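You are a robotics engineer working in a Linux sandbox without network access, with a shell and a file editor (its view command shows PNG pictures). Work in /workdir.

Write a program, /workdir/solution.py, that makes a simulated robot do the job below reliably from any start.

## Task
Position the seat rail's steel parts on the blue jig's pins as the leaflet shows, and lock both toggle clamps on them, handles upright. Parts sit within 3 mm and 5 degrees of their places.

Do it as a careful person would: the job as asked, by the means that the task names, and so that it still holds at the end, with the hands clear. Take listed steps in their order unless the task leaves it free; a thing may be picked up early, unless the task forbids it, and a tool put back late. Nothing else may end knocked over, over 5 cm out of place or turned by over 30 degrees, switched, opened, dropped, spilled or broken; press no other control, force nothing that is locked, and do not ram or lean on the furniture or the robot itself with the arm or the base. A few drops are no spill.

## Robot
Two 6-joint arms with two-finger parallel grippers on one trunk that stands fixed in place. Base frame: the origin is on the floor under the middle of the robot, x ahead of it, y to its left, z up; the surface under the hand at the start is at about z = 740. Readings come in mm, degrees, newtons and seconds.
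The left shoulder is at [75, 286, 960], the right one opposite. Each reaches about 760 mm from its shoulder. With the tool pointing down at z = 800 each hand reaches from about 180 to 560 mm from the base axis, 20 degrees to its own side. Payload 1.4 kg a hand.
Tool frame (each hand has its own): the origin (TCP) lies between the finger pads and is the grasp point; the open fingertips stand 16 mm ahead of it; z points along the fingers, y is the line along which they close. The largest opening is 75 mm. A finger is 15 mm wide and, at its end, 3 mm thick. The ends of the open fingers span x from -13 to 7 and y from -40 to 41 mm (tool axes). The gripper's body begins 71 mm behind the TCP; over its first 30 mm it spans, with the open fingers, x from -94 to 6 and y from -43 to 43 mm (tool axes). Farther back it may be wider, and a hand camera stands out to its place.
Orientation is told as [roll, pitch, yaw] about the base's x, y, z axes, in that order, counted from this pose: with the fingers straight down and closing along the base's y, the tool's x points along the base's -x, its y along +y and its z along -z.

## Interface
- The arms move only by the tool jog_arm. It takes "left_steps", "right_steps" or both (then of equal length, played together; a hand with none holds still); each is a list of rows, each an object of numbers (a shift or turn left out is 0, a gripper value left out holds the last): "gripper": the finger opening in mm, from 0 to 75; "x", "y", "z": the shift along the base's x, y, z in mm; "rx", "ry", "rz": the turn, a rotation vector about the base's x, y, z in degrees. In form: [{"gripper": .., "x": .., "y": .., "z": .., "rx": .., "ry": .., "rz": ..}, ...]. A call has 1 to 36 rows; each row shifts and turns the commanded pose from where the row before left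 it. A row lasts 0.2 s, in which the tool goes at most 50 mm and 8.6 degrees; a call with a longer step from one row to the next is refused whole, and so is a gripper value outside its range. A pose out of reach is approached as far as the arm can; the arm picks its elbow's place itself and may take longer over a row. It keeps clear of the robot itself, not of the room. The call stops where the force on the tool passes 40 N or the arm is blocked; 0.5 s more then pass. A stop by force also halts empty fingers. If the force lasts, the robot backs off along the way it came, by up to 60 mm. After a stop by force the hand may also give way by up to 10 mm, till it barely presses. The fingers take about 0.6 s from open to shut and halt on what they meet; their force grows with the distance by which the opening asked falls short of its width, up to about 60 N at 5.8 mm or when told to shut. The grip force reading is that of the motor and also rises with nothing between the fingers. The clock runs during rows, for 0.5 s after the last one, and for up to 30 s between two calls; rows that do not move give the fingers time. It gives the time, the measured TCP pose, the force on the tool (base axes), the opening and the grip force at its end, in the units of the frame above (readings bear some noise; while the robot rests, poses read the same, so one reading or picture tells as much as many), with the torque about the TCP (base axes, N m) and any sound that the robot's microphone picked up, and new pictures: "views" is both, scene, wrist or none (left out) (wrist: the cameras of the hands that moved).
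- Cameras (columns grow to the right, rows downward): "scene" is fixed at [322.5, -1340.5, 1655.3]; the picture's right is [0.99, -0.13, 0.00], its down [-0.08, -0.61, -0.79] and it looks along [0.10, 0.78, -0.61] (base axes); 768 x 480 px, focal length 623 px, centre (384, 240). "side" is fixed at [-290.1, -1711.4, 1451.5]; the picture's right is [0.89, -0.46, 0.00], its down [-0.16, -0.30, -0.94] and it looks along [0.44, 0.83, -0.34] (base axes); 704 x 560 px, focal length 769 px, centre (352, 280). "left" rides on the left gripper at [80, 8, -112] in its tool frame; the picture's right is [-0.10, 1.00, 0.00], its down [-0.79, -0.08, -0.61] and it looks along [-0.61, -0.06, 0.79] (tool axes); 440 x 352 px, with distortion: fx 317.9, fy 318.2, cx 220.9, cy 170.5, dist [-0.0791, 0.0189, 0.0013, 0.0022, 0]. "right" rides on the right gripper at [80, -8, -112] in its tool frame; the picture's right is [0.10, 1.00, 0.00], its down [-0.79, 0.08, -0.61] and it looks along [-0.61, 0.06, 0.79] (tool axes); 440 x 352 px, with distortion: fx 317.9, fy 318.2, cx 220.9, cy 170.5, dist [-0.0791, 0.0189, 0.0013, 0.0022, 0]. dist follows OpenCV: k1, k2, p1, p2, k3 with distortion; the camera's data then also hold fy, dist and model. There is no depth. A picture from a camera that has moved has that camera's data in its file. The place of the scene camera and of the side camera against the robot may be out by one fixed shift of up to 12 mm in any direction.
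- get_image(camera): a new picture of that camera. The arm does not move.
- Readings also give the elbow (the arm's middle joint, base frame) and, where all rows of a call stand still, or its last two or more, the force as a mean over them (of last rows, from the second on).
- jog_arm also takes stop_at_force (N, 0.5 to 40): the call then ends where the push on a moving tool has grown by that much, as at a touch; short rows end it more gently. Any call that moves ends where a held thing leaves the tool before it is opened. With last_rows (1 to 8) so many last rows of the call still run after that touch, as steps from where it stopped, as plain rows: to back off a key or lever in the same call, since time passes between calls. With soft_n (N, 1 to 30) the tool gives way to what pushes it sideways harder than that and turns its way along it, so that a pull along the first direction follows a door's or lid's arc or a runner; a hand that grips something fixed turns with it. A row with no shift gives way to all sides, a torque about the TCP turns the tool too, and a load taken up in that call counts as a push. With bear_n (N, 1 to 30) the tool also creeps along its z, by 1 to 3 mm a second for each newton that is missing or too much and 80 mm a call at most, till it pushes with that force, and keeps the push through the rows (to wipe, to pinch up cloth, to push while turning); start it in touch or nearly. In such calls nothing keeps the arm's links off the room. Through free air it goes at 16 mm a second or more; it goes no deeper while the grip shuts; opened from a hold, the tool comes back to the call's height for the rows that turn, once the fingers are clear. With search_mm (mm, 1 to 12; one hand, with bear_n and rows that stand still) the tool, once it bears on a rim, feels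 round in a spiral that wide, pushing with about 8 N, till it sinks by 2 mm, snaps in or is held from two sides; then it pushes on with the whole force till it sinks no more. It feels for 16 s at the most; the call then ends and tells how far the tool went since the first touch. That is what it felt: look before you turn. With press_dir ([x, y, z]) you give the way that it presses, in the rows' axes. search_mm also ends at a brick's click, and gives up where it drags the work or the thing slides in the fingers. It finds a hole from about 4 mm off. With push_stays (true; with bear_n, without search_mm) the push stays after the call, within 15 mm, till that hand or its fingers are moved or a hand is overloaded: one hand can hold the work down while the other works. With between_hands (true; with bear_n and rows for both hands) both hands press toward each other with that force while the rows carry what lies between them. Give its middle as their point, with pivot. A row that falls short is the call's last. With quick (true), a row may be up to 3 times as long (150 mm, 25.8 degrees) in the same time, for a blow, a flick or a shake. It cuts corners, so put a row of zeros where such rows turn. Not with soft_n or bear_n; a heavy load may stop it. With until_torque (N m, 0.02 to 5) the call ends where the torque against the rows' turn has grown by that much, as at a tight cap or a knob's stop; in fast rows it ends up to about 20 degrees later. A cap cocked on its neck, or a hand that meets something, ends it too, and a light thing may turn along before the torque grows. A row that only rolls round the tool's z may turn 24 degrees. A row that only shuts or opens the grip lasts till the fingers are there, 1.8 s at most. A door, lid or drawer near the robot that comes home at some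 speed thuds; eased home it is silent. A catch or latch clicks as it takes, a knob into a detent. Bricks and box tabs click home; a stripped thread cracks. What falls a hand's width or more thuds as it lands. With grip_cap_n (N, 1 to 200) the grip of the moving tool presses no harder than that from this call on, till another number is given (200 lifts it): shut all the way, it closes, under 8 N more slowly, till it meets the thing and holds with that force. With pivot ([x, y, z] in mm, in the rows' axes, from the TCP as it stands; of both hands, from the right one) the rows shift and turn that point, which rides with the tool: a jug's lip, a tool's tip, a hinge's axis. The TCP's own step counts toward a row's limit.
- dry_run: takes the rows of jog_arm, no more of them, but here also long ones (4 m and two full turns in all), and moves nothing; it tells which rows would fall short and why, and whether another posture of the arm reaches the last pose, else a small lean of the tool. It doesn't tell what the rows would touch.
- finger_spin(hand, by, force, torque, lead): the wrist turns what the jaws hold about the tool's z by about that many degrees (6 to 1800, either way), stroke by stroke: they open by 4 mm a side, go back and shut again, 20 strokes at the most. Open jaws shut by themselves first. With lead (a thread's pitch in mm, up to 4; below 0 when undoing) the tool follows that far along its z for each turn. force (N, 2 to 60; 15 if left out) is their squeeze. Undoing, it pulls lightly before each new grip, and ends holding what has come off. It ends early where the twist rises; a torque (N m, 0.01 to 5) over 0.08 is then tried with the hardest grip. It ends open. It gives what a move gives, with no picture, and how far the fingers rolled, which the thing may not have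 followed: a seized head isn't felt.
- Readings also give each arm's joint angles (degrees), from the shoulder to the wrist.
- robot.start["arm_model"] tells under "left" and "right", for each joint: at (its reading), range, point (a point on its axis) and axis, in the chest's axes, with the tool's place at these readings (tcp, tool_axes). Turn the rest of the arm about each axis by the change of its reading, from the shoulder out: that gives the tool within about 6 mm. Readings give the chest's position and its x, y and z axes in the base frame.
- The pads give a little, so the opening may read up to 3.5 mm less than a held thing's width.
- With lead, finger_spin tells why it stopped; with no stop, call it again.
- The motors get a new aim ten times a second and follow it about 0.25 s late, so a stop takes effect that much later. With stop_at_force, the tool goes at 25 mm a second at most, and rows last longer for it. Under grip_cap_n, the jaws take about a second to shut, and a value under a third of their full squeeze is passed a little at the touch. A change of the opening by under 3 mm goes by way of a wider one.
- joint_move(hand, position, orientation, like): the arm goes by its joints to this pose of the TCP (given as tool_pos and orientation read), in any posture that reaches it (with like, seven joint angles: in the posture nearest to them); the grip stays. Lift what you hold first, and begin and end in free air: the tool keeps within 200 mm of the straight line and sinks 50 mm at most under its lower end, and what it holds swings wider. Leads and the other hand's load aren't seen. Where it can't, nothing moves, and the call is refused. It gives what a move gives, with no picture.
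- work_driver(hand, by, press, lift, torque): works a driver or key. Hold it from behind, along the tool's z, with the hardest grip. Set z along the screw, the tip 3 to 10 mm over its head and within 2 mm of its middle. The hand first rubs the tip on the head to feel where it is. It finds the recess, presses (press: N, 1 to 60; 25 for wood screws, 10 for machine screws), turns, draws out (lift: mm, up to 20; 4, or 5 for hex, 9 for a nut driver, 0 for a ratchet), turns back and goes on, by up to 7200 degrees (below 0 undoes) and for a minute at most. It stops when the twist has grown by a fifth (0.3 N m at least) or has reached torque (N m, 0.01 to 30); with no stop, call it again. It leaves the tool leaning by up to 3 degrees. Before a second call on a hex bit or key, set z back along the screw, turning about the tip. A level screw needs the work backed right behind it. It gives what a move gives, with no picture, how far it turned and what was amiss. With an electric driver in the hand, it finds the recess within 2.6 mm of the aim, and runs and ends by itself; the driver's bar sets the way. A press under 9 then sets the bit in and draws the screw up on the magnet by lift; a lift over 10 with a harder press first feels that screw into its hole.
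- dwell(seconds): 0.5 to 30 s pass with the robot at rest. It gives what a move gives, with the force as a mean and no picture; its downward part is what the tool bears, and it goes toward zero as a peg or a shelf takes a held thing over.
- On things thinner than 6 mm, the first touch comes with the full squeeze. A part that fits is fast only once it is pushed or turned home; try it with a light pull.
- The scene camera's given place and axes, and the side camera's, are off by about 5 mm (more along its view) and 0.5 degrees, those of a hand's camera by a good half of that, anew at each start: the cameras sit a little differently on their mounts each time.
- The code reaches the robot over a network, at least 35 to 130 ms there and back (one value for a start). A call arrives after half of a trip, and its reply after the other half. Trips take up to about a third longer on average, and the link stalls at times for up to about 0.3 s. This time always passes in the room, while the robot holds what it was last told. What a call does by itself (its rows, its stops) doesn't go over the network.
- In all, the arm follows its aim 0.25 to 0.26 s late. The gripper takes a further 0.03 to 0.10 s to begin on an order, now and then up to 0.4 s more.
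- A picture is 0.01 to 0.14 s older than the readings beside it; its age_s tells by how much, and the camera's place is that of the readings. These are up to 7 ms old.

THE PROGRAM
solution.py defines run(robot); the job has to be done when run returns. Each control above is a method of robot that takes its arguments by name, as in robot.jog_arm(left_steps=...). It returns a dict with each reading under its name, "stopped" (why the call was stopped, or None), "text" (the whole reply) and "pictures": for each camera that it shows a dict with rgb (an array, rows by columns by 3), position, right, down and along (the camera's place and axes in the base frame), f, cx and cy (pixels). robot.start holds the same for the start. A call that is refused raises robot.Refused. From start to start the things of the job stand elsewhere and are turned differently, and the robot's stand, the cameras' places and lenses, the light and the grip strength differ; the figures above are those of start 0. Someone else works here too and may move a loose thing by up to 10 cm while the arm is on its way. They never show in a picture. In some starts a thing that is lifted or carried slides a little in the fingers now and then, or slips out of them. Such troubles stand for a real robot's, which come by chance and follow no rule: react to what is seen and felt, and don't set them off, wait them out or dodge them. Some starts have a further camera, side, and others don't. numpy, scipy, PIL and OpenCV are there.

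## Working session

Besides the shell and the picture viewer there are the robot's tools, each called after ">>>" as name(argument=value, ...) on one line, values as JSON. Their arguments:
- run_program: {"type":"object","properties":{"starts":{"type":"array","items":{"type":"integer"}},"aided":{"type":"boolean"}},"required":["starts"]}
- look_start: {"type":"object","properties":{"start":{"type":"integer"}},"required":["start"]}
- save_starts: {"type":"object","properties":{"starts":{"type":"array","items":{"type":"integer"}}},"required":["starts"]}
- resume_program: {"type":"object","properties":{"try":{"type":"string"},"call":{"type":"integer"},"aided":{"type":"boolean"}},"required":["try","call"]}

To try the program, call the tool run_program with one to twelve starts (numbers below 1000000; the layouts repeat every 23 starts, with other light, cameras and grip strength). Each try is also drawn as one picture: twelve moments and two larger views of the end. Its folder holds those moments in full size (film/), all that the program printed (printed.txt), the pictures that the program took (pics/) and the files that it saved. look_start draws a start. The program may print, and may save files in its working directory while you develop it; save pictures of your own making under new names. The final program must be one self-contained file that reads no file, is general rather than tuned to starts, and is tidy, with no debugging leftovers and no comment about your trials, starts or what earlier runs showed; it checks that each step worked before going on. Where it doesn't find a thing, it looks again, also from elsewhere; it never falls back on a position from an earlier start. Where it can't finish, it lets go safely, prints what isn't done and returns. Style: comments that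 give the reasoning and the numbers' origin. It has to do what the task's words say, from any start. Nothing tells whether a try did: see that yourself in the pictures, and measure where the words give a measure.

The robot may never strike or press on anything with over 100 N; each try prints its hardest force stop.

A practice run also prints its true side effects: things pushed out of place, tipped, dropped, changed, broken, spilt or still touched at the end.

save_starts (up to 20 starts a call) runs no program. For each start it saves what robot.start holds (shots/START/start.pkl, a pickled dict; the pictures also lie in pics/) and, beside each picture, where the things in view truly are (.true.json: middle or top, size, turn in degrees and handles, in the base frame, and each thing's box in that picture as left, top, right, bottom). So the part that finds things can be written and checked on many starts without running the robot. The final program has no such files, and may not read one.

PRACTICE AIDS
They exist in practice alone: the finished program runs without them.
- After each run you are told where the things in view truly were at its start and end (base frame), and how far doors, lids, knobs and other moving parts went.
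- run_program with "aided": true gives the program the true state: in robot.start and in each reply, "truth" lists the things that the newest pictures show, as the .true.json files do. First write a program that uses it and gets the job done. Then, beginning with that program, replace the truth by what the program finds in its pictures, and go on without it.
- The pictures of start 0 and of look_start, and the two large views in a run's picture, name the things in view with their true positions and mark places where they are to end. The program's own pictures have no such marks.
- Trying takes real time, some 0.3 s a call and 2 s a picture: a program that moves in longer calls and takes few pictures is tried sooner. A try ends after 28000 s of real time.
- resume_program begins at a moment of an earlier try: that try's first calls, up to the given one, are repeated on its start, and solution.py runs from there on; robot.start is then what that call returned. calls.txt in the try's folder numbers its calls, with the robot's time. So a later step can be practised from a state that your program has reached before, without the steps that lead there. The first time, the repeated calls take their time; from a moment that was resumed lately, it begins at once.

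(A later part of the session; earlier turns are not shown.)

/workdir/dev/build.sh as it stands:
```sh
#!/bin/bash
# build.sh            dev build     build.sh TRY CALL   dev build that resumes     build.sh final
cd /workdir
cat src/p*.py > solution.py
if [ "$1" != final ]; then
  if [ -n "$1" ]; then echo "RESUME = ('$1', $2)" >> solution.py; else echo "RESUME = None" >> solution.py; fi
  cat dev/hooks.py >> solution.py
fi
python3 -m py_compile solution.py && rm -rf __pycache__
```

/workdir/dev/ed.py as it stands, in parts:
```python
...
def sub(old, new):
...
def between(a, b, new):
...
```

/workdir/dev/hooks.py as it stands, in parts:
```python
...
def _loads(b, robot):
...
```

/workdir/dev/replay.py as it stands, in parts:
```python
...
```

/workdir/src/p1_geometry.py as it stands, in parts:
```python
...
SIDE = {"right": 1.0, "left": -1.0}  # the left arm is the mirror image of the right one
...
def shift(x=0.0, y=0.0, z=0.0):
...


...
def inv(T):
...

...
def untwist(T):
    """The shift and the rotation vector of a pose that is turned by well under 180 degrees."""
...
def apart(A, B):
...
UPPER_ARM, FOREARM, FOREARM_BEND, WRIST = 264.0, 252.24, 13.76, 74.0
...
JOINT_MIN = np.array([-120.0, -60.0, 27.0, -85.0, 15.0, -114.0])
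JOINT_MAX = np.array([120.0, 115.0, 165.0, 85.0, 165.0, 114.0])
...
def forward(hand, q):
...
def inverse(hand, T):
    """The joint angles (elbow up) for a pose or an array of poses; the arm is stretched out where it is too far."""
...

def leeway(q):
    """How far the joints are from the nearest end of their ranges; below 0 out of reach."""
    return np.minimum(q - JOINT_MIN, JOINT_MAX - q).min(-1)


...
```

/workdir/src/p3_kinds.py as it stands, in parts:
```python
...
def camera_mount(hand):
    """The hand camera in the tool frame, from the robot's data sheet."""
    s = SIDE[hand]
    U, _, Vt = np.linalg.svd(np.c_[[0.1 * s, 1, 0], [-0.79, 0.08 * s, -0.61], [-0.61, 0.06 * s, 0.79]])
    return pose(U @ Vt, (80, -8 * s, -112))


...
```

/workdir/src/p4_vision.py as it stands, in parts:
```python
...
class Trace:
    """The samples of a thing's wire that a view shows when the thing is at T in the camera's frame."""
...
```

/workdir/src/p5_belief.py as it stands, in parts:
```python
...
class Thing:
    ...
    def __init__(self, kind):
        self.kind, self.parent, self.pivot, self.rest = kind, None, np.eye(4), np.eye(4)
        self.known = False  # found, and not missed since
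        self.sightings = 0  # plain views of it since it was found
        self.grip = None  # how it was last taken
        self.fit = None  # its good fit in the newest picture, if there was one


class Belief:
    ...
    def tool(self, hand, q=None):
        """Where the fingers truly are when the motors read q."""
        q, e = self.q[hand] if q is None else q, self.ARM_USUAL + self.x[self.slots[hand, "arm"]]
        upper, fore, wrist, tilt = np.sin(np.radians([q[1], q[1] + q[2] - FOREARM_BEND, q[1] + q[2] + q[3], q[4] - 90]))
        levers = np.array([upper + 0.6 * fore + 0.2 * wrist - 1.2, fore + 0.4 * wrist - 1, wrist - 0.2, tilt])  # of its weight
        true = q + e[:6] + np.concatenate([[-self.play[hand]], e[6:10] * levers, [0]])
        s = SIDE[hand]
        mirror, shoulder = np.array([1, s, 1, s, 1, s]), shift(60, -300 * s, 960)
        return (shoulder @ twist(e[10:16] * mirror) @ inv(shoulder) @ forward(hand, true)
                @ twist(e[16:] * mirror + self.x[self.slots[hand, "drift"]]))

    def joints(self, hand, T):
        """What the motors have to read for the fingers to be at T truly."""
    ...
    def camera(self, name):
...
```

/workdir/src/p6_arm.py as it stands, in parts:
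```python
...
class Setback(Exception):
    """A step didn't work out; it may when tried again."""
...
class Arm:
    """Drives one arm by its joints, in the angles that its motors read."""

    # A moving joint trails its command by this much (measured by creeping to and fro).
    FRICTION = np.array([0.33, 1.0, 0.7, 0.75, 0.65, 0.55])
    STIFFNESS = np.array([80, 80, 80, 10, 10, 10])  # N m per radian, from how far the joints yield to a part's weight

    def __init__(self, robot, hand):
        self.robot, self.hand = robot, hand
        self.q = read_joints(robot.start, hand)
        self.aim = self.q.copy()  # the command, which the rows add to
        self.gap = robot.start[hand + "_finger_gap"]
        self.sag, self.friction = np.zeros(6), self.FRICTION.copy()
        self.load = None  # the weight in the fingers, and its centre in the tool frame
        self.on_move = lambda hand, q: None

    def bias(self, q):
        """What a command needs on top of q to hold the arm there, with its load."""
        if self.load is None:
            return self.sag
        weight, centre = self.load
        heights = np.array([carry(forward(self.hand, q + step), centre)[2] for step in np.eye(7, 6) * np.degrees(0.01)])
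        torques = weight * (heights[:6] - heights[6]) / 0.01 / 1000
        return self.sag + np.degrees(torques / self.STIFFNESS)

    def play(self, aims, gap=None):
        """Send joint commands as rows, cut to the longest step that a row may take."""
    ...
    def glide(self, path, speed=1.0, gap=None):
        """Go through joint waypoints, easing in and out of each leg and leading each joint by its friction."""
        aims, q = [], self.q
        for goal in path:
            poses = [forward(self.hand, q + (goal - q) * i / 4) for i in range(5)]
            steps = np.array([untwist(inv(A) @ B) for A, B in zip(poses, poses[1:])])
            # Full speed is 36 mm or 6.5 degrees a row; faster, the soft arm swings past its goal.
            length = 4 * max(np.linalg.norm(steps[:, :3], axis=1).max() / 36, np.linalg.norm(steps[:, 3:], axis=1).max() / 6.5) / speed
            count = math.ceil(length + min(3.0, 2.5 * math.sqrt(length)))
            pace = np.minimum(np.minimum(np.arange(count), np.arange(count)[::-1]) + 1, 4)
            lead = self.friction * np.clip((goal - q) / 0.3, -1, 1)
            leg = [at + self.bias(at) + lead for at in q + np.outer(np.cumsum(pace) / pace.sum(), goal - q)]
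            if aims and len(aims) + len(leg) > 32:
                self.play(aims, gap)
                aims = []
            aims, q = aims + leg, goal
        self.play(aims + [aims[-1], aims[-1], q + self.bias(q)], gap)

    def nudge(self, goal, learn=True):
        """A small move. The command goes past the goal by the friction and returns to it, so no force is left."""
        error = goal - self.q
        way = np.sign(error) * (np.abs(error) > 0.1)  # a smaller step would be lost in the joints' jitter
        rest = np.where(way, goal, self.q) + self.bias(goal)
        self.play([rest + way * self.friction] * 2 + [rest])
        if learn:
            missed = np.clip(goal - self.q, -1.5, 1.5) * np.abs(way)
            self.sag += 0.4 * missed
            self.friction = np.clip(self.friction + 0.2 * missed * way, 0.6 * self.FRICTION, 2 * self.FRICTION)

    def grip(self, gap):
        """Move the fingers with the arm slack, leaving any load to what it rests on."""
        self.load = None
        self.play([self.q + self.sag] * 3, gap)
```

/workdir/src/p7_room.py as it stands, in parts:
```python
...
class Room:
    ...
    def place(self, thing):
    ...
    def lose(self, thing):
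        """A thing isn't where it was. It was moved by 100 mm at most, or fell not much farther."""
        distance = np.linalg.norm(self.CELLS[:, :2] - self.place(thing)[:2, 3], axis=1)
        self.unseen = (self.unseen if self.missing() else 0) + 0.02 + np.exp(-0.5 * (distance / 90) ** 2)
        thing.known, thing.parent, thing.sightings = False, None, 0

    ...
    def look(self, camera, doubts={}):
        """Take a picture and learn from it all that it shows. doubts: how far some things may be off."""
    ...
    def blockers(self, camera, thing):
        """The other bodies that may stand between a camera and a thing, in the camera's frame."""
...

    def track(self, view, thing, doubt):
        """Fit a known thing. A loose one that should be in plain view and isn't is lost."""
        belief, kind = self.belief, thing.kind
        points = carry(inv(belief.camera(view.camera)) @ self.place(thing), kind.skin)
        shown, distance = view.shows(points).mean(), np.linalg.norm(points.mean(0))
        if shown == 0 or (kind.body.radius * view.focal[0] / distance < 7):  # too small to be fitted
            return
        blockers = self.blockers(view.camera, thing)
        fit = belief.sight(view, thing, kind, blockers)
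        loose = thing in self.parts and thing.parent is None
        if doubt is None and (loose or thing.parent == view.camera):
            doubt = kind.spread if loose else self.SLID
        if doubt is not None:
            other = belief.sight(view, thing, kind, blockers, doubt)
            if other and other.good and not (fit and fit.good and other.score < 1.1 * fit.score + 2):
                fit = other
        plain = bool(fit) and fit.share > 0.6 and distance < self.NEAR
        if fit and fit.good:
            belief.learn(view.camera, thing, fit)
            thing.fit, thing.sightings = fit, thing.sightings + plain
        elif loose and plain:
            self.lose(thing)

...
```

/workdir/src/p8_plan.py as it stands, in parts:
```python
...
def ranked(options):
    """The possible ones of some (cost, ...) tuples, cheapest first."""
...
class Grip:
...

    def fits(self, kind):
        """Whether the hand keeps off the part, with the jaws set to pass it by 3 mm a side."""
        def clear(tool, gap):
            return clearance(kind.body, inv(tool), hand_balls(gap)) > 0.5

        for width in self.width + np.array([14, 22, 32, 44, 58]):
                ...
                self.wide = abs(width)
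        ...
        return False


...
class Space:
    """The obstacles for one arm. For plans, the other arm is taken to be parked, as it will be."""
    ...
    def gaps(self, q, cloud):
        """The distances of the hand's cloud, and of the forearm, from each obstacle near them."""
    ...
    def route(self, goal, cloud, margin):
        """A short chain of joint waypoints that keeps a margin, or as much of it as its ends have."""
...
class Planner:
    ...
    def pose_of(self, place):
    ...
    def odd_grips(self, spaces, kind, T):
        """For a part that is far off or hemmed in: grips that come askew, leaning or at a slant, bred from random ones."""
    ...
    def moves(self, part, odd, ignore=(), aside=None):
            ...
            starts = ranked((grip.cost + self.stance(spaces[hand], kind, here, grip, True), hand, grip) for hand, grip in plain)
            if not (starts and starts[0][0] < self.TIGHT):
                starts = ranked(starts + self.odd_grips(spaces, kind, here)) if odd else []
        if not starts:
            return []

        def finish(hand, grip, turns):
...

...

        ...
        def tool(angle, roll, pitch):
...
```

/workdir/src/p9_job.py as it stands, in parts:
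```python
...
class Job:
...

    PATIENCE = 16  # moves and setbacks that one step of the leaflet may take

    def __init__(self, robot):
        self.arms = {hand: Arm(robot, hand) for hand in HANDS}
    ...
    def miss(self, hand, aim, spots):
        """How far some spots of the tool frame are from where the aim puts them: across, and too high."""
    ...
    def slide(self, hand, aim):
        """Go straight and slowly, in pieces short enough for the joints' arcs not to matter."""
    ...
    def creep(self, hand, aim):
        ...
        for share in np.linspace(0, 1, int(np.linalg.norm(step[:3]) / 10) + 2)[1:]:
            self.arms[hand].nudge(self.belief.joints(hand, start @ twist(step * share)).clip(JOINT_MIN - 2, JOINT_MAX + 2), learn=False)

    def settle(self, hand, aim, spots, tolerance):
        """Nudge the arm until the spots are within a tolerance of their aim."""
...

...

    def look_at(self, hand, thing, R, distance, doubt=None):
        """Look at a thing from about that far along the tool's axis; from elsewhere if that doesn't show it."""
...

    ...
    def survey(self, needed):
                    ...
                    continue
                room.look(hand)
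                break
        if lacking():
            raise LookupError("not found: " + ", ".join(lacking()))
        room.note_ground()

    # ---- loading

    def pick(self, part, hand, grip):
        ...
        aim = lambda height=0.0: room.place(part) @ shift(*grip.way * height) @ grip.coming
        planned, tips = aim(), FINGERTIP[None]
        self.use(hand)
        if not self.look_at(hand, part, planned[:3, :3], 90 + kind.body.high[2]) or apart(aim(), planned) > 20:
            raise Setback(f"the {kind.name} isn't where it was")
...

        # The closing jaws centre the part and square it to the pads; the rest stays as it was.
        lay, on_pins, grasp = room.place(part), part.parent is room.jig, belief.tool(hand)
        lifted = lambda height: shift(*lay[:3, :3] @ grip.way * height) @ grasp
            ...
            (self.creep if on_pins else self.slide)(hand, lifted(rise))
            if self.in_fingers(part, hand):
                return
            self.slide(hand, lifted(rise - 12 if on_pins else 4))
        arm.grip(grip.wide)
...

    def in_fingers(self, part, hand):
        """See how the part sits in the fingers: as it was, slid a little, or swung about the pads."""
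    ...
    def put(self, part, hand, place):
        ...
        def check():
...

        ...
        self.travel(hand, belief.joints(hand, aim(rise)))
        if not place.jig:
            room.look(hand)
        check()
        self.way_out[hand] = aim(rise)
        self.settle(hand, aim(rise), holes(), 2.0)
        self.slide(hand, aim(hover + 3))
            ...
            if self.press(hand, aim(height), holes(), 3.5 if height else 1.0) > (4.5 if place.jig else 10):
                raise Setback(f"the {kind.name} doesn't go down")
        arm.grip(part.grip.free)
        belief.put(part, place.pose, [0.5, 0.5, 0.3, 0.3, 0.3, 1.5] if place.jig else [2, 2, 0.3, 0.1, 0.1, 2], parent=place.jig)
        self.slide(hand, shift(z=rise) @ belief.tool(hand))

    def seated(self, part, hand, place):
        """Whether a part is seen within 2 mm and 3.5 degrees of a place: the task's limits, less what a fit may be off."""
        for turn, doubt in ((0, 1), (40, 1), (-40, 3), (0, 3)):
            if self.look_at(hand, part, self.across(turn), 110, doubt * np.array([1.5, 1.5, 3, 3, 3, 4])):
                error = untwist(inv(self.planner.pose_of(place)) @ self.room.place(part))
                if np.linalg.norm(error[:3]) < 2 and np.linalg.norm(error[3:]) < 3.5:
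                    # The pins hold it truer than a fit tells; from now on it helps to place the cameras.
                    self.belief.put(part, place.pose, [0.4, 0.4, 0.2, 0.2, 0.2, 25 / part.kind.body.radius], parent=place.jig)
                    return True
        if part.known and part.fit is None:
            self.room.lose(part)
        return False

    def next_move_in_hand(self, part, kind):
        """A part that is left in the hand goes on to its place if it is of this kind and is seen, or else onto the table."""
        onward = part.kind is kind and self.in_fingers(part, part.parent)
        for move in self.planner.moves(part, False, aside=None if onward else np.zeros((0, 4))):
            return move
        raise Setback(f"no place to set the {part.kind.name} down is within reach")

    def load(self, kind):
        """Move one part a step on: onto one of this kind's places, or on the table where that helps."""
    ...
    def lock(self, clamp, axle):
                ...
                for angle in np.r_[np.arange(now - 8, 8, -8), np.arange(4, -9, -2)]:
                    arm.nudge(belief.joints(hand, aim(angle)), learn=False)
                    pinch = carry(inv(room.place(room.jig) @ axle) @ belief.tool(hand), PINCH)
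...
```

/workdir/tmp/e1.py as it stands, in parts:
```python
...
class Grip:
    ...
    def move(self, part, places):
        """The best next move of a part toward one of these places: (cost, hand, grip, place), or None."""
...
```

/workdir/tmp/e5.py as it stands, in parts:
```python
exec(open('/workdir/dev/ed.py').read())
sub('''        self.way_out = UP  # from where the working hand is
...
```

View /workdir/tmp/ov.png

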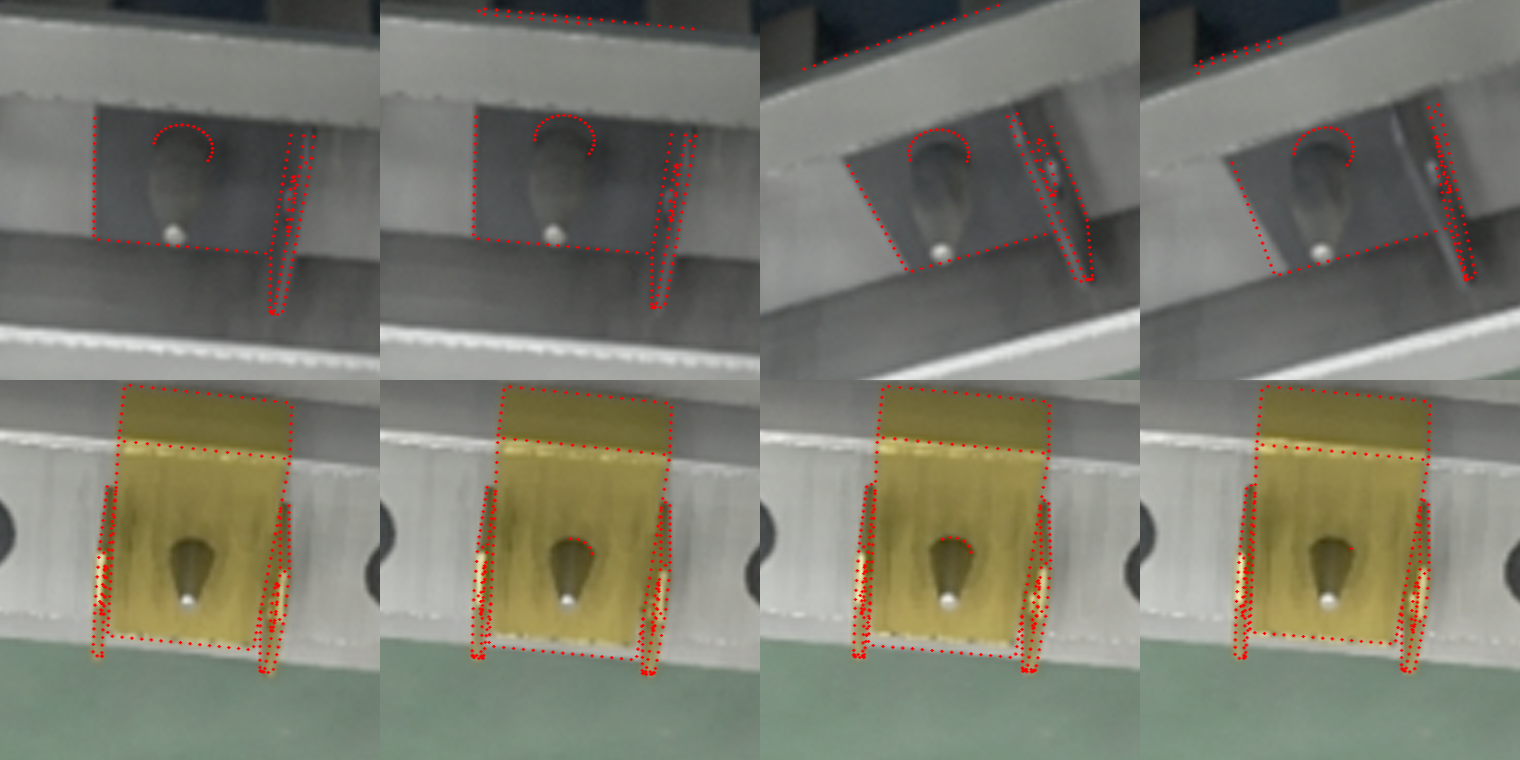

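```bash
cd /workdir; cp -r src tmp/src_bak2; cat > tmp/e6.py <<'EOF'
exec(open('/workdir/dev/ed.py').read())
sub('''def leeway(q):''','''def levers(q):
    """Measures of how far out the arm's weight hangs from joints 2 to 5."""
    upper, fore, wrist, tilt = np.sin(np.radians([q[1], q[1] + q[2] - FOREARM_BEND, q[1] + q[2] + q[3], q[4] - 90]))
    return np.array([upper + 0.6 * fore + 0.2 * wrist, fore + 0.4 * wrist, wrist, tilt])


def leeway(q):''')
between('''        upper, fore, wrist, tilt = np.sin(np.radians([q[1], q[1] + q[2] - FOREARM_BEND, q[1] + q[2] + q[3], q[4] - 90]))
        levers =''','''        s = SIDE[hand]
        mirror''','''        true = q + e[:6] + np.concatenate([[-self.play[hand]], e[6:10] * (levers(q) - (1.2, 1, 0.2, 0)), [0]])
''')
sub('''        self.grip = None  # how it was last taken
''','''        self.grip = None  # how it was last taken
        self.tried = []  # the hands and grips that were tried on it where it lies
''')
between('''    # A moving joint trails its command by this much''','''    STIFFNESS =''','''    # A moving joint trails its command by this much, and joints 2 to 5 by more with the weight
    # that their gears bear (measured by going to and fro in many postures).
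    FRICTION, GEARING = np.array([0.38, 0.43, 0.43, 0.6, 0.63, 0.73]), np.array([0.85, 0.5, 0.25, 0])
    # Fading swings, from well over the friction to well under it. The elbow swings against its
    # neighbours, which keeps the tool within some 2 mm sideways.
    SWINGS = np.outer((np.linspace(1.35, 0.5, 8) * (-1) ** np.arange(8)).repeat(2), (1, 1, -1, 1, 1, 1))
''')
sub('''        self.sag, self.friction = np.zeros(6), self.FRICTION.copy()
''','''        self.sag = np.zeros(6)
''')
sub('''    def bias(self, q):''','''    def friction(self, q):
        return self.FRICTION + np.pad(self.GEARING * np.abs(levers(q)), 1)

    def bias(self, q):''')
between('''            lead = self.friction * np.clip((goal - q) / 0.3, -1, 1)''','''            if aims and len(aims)''','''            way = np.clip((goal - q) / 0.3, -1, 1)
            leg = [at + self.bias(at) + way * self.friction(at) for at in q + np.outer(np.cumsum(pace) / pace.sum(), goal - q)]
''')
between('''    def nudge(self, goal, learn=True):''','''    def grip(self, gap):''','''    def nudge(self, goal, shake=False):
        """A small move. The command goes past the goal by the friction and returns to it, so no force is left.

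        That is good to about 2 mm. Shaking works the friction out of the joints and is three times as exact."""
        bias, friction = self.bias(goal), self.friction(goal)
        aims = self.q + np.outer((0.5, 1, 1), goal - self.q) + np.clip((goal - self.q) / 0.3, -1, 1) * friction
        swings = goal + self.SWINGS * friction if shake else []
        self.play(np.array([*aims, *swings, goal]) + bias)

    def home_in(self, goal):
        """In free air, what is still amiss after shaking is the arm's sag in this posture."""
        self.nudge(goal, shake=True)
        self.sag += 0.6 * np.clip(goal - self.q, -1, 1)

''')
sub('''.clip(JOINT_MIN - 2, JOINT_MAX + 2), learn=False)''','''.clip(JOINT_MIN - 2, JOINT_MAX + 2))''')
sub('''arm.nudge(belief.joints(hand, aim(angle)), learn=False)''','''arm.nudge(belief.joints(hand, aim(angle)))''')
between('''    def settle(self, hand, aim, spots, tolerance):''','''    def look_at(''','''    def settle(self, hand, aim, spots, tolerance, free=True):
        """Shake the arm until the spots are within a tolerance of their aim. free: whether it is sure to touch nothing."""
        arm = self.arms[hand]
        for tries in range(5 if free else 3):
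            arm.home_in(self.belief.joints(hand, aim)) if free else arm.nudge(self.belief.joints(hand, aim), shake=True)
            across, high = self.miss(hand, aim, spots)
            if max(across, abs(high) / 1.5) < tolerance * (1 + 0.2 * tries):
                return
        raise Setback(f"the {hand} arm won't come to rest at its aim")

    def press(self, hand, aim, spots, tolerance):
        """Go down to an aim and tell how far above it the arm stays. Only a near miss gets a push, of some 1 N a mm."""
        for push in (0, 3, 6):
            self.arms[hand].nudge(self.belief.joints(hand, shift(z=-push) @ aim), shake=True)
            high = self.miss(hand, aim, spots)[1]
            if not tolerance < high < 5.5:
                break
        return high

''')
between('''        room.look(hand)
        if part.fit is None or apart(aim(), planned) > 20:''','''
        # The closing jaws centre''','''        room.look(hand)
        if not (part.fit or room.screened(hand, part)) or apart(aim(), planned) > 20:
            raise Setback(f"the {kind.name} isn't where it was")
        self.way_out[hand] = aim(rise)
        self.settle(hand, aim(rise), tips, 2.0)
        self.slide(hand, aim(12))
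        self.settle(hand, aim(), tips, 1.6, free=False)
''')
sub('''            if self.in_fingers(part, hand):
                return
''','''            if self.in_fingers(part, hand) or room.screened(hand, part):
                return
''')
sub('''        planned, tips = aim(), FINGERTIP[None]
''','''        planned, tips = aim(), FINGERTIP[None]
        part.tried.append((hand, grip))
''')
between('''        self.settle(hand, aim(rise), holes(), 2.0)''','''                raise Setback(f"the {kind.name} doesn't go down")''','''        self.settle(hand, aim(rise), holes(), 3.0)
        if place.jig:
            self.slide(hand, aim(hover + 2))
            check()
            self.settle(hand, aim(hover), holes(), 1.1)
        else:
            self.slide(hand, aim(hover + 6))
        # Down in short steps: a part that has missed its pin holds the soft arm back.
        for height in [*np.arange(hover - 12, 3, -12), 0]:
            if self.press(hand, aim(height), holes(), 3.5 if height else 1.0) > (4.5 if place.jig else 10):
''')
between('''    def seated(self, part, hand, place):''','''    def next_move_in_hand''','''    def seated(self, part, hand, place):
        """Whether a part is seen within 2 mm and 4 degrees of a place: the task's limits, less what a fit may be off.

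        Among the jig's many edges a fit may go astray, so one bad view can be outvoted by two good ones."""
        votes = 0
        for turn, doubt in ((0, 1), (40, 2), (-40, 2), (0, 3)):
            self.belief.put(part, place.pose, self.ON_PINS, parent=place.jig)
            seen = self.look_at(hand, part, self.across(turn), 110, doubt * np.array([1.5, 1.5, 3, 1.5, 1.5, 4]))
            error = untwist(inv(self.planner.pose_of(place)) @ self.room.place(part))
            votes += 1 if seen and np.linalg.norm(error[:3]) < 2 and np.linalg.norm(error[3:]) < 4 else -1
            if votes > 0:
                # The pins hold it truer than a fit tells; from now on it helps to place the cameras.
                self.belief.put(part, place.pose, [0.4, 0.4, 0.2, 0.2, 0.2, 25 / part.kind.body.radius], parent=place.jig)
                return True
            if votes < -1 and seen:
                break
        if not seen:
            self.room.lose(part)
        return False

''')
sub('''        belief.put(part, place.pose, [0.5, 0.5, 0.3, 0.3, 0.3, 1.5] if place.jig else [2, 2, 0.3, 0.1, 0.1, 2], parent=place.jig)
''','''        belief.put(part, place.pose, self.ON_PINS if place.jig else self.SET_DOWN, parent=place.jig)
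''')
sub('''    PATIENCE = 16  # moves and setbacks that one step of the leaflet may take
''','''    PATIENCE = 16  # moves and setbacks that one step of the leaflet may take
    ON_PINS, SET_DOWN = (0.5, 0.5, 0.3, 0.3, 0.3, 1.5), (2, 2, 0.3, 0.1, 0.1, 2)  # how far off a part may be when let go
''')
sub('''        if not place.jig:
            self.look_at(hand, part, self.belief.tool(hand)[:3, :3], 120)''','''        if not place.jig:
            part.tried = []
            self.look_at(hand, part, self.belief.tool(hand)[:3, :3], 120)''')
sub('''        thing.known, thing.parent, thing.sightings = False, None, 0''','''        thing.known, thing.parent, thing.sightings, thing.tried = False, None, 0, []''')
sub('''    def track(self, view, thing, doubt):''','''    def screened(self, hand, thing):
        """Whether other things, such as a clamp's handle, hide most of a thing from a hand's camera."""
        T = inv(self.belief.camera(hand)) @ self.place(thing)
        return thing.known and Trace(self.lenses[hand], thing.kind, T, self.blockers(hand, thing)).share < 0.5

    def track(self, view, thing, doubt):''')
sub('''            if other and other.good and not (fit and fit.good and other.score < 1.1 * fit.score + 2):
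''','''            # The freer fit has to be clearly better, and not just by bringing more of the wire into view.
            if other and other.good and not (fit and fit.good and (other.score < 1.1 * fit.score + 2 or other.quality < 1.08 * fit.quality)):
''')
sub('''            if not (starts and starts[0][0] < self.TIGHT):
                starts = ranked(starts + self.odd_grips(spaces, kind, here)) if odd else []
''','''            if not (starts and starts[0][0] < self.TIGHT):
                starts = ranked(starts + self.odd_grips(spaces, kind, here)) if odd else []
            # What has failed once may well fail again.
            starts = ranked((cost + 2 * sum(hand == used and grip.like(old) for used, old in part.tried), hand, grip) for cost, hand, grip in starts)
''')
sub('''    def fits(self, kind):''','''    def like(self, other):
        """Whether two grips are within some 20 degrees of each other."""
        return np.abs(self.pose - other.pose)[:3, :3].max() < 0.36

    def fits(self, kind):''')
EOF
python3 tmp/e6.py
sed -i "s/lambda s, r, hand, aim, spots, tol: f\"tol {tol} miss {np.array(s.miss(hand,aim,spots))} sag/lambda s, r, hand, aim, spots, tol, free=True: f\"tol {tol} miss {np.array(s.miss(hand,aim,spots))} sag/; s/lambda s, r, goal, learn=True: f\"off/lambda s, r, goal, shake=False: f\"{'shake ' if shake else ''}off/" dev/wraps.py; dev/build.sh
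cat > tmp/r.py <<'EOF'
exec(open('/workdir/dev/replay.py').read())
d=pickle.load(open('/workdir/runs/014_start5/ov/route0047.pkl','rb')); job=_loads(d['before'],None); sp=Space(job.room,d['hand'],plan=False)
q0=job.belief.q[d['hand']]; print(q0,d['goal'],sp.gaps(q0,d['cloud']),sp.gaps(d['goal'],d['cloud']))
print(job.belief.tool(d['hand'])[:3,3],job.belief.tool(d['hand'],d['goal'])[:3,3])
for k in range(4):
    t=time.time(); r=sp.route(d['goal'],d['cloud'],18); print(r and np.round(r),time.time()-t)
for q in (q0,d['goal']):
  for h in (0,10,20,35,60,80,130):
    qq=inverse(d['hand'],shift(z=h)@forward(d['hand'],q)); print(h,leeway(qq).round(),sp.gaps(qq.clip(JOINT_MIN,JOINT_MAX),d['cloud']))
EOF
OMP_NUM_THREADS=1 python3 tmp/r.py
```

```text
[-36.7  54.   68.9  55.6  92.3 -31.7] [ 9.2 25.  99.  53.8 91.1 98.4] [60.  26.5 60.  60.  60.  60.  56.1 60.  60. ] [60.  60.  18.  60.  31.5 32.4 60.  33.8 33.9 60. ]
[391.5 584.5 792.9] [428.1 203.5 873.6]
None 6.266411781311035
None 6.755472660064697
None 7.013951778411865
None 7.104843616485596
0 29.0 [60.  26.5 60.  60.  60.  60.  56.1 60.  60. ]
10 28.0 [60.  36.5 60.  60.  60.  60.  60.  60.  60. ]
20 26.0 [60.  46.5 60.  60.  60.  60.  60.  60.  60. ]
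35 23.0 [60. 60. 60. 60. 60. 60. 60. 60. 60.]
60 19.0 [60. 60. 60. 60. 60. 60. 60. 60. 60.]
80 15.0 [60. 60. 60. 60. 60. 60. 60. 60.]
130 3.0 [60. 60. 60. 60. 60. 60. 60.]
0 16.0 [60.  60.  18.  60.  31.5 32.4 60.  33.8 33.9 60. ]
10 16.0 [60.  60.  28.  60.  24.4 25.5 35.6 35.6 60. ]
20 16.0 [60.  60.  38.  60.  20.8 21.8 37.4 37.4 60. ]
35 16.0 [60.  60.  52.9 60.  18.3 14.  40.1 40.  60. ]
60 16.0 [60.  60.  60.  60.  17.6 13.1 50.9 50.9 60. ]
80 14.0 [60.  60.  60.  60.  18.7 18.3 60. ]
130 3.0 [60. 60. 60. 60. 60. 60. 60.]
```

```bash
cd /workdir; df -h /workdir | tail -1; du -sh runs; grep -n "def home_in\|def screened\|def like\|SWINGS =\|def levers" src/*.py; cat dev/wraps.py | cut -c1-150; dev/build.sh && echo built; OMP_NUM_THREADS=1 python3 tmp/plan.py 7
```

```text
/dev/vda        252G  3.0G   79G   4% /
1.3G	runs
src/p1_geometry.py:138:def levers(q):
src/p6_arm.py:19:    SWINGS = np.outer((np.linspace(1.35, 0.5, 8) * (-1) ** np.arange(8)).repeat(2), (1, 1, -1, 1, 1, 1))
src/p6_arm.py:98:    def home_in(self, goal):
src/p7_room.py:127:    def screened(self, hand, thing):
src/p8_plan.py:34:    def like(self, other):
for _n in ('survey', 'pick', 'put', 'back_off', 'look_at', 'lock'): _wrap(Job, _n)
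_wrap(Job, 'travel', lambda s, r, hand, goal, gap=None: f"{hand} {s.belief.tool(hand)[:3,3]} q{goal.round()} off{s.arms[hand].q-goal}")
_wrap(Job, 'settle', lambda s, r, hand, aim, spots, tol, free=True: f"tol {tol} miss {np.array(s.miss(hand,aim,spots))} sag{s.arms[hand].sag}")
_wrap(Job, 'press', lambda s, r, hand, aim, spots, tol: f"tol {tol} miss {np.array(s.miss(hand,aim,spots))}")
_wrap(Job, 'slide', lambda s, r, hand, aim: f"miss {untwist(inv(aim)@s.belief.tool(hand))} F{np.array(_D.last[hand+'_wrist_force'])}")
_wrap(Arm, 'nudge', lambda s, r, goal, shake=False: f"{'shake ' if shake else ''}off {s.q-goal} dp {forward(s.hand,s.q)[:3,3]-forward(s.hand,goal)[:3,
_wrap(Arm, 'grip', lambda s, r, gap: f"{gap} -> {s.gap} {_D.last[s.hand+'_gripper_force']}N")
_wrap(Planner, 'next_move', lambda s, r, parts: f"{s.room.place(r[1])[:3,3]} -> " + ' '.join(map(_desc, r)))
_wrap(Job, 'seated', lambda s, r, part, hand, place: f"{r} {part.kind.name} {untwist(inv(s.planner.pose_of(place)) @ s.room.place(part))}")
_route = Space.route
def _route2(s, goal, cloud, margin):
    r = _route(s, goal, cloud, margin)
    if r is None: _log('ROUTE None', margin); _save(f'ov/route{_D.calls:04d}.pkl', dict(before=_dumps(_D.job), hand=s.hand, goal=goal, cloud=cloud, ma
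    return r
Space.route = _route2
built
7 27s chR4p10 buR3p20 buL10p-0> buR3p20 nuR21p-10> nuR9p10 nuR25p50> nuR9p10 paR3p-0 seR1p10 seR3p40 beR2p10 R R
```

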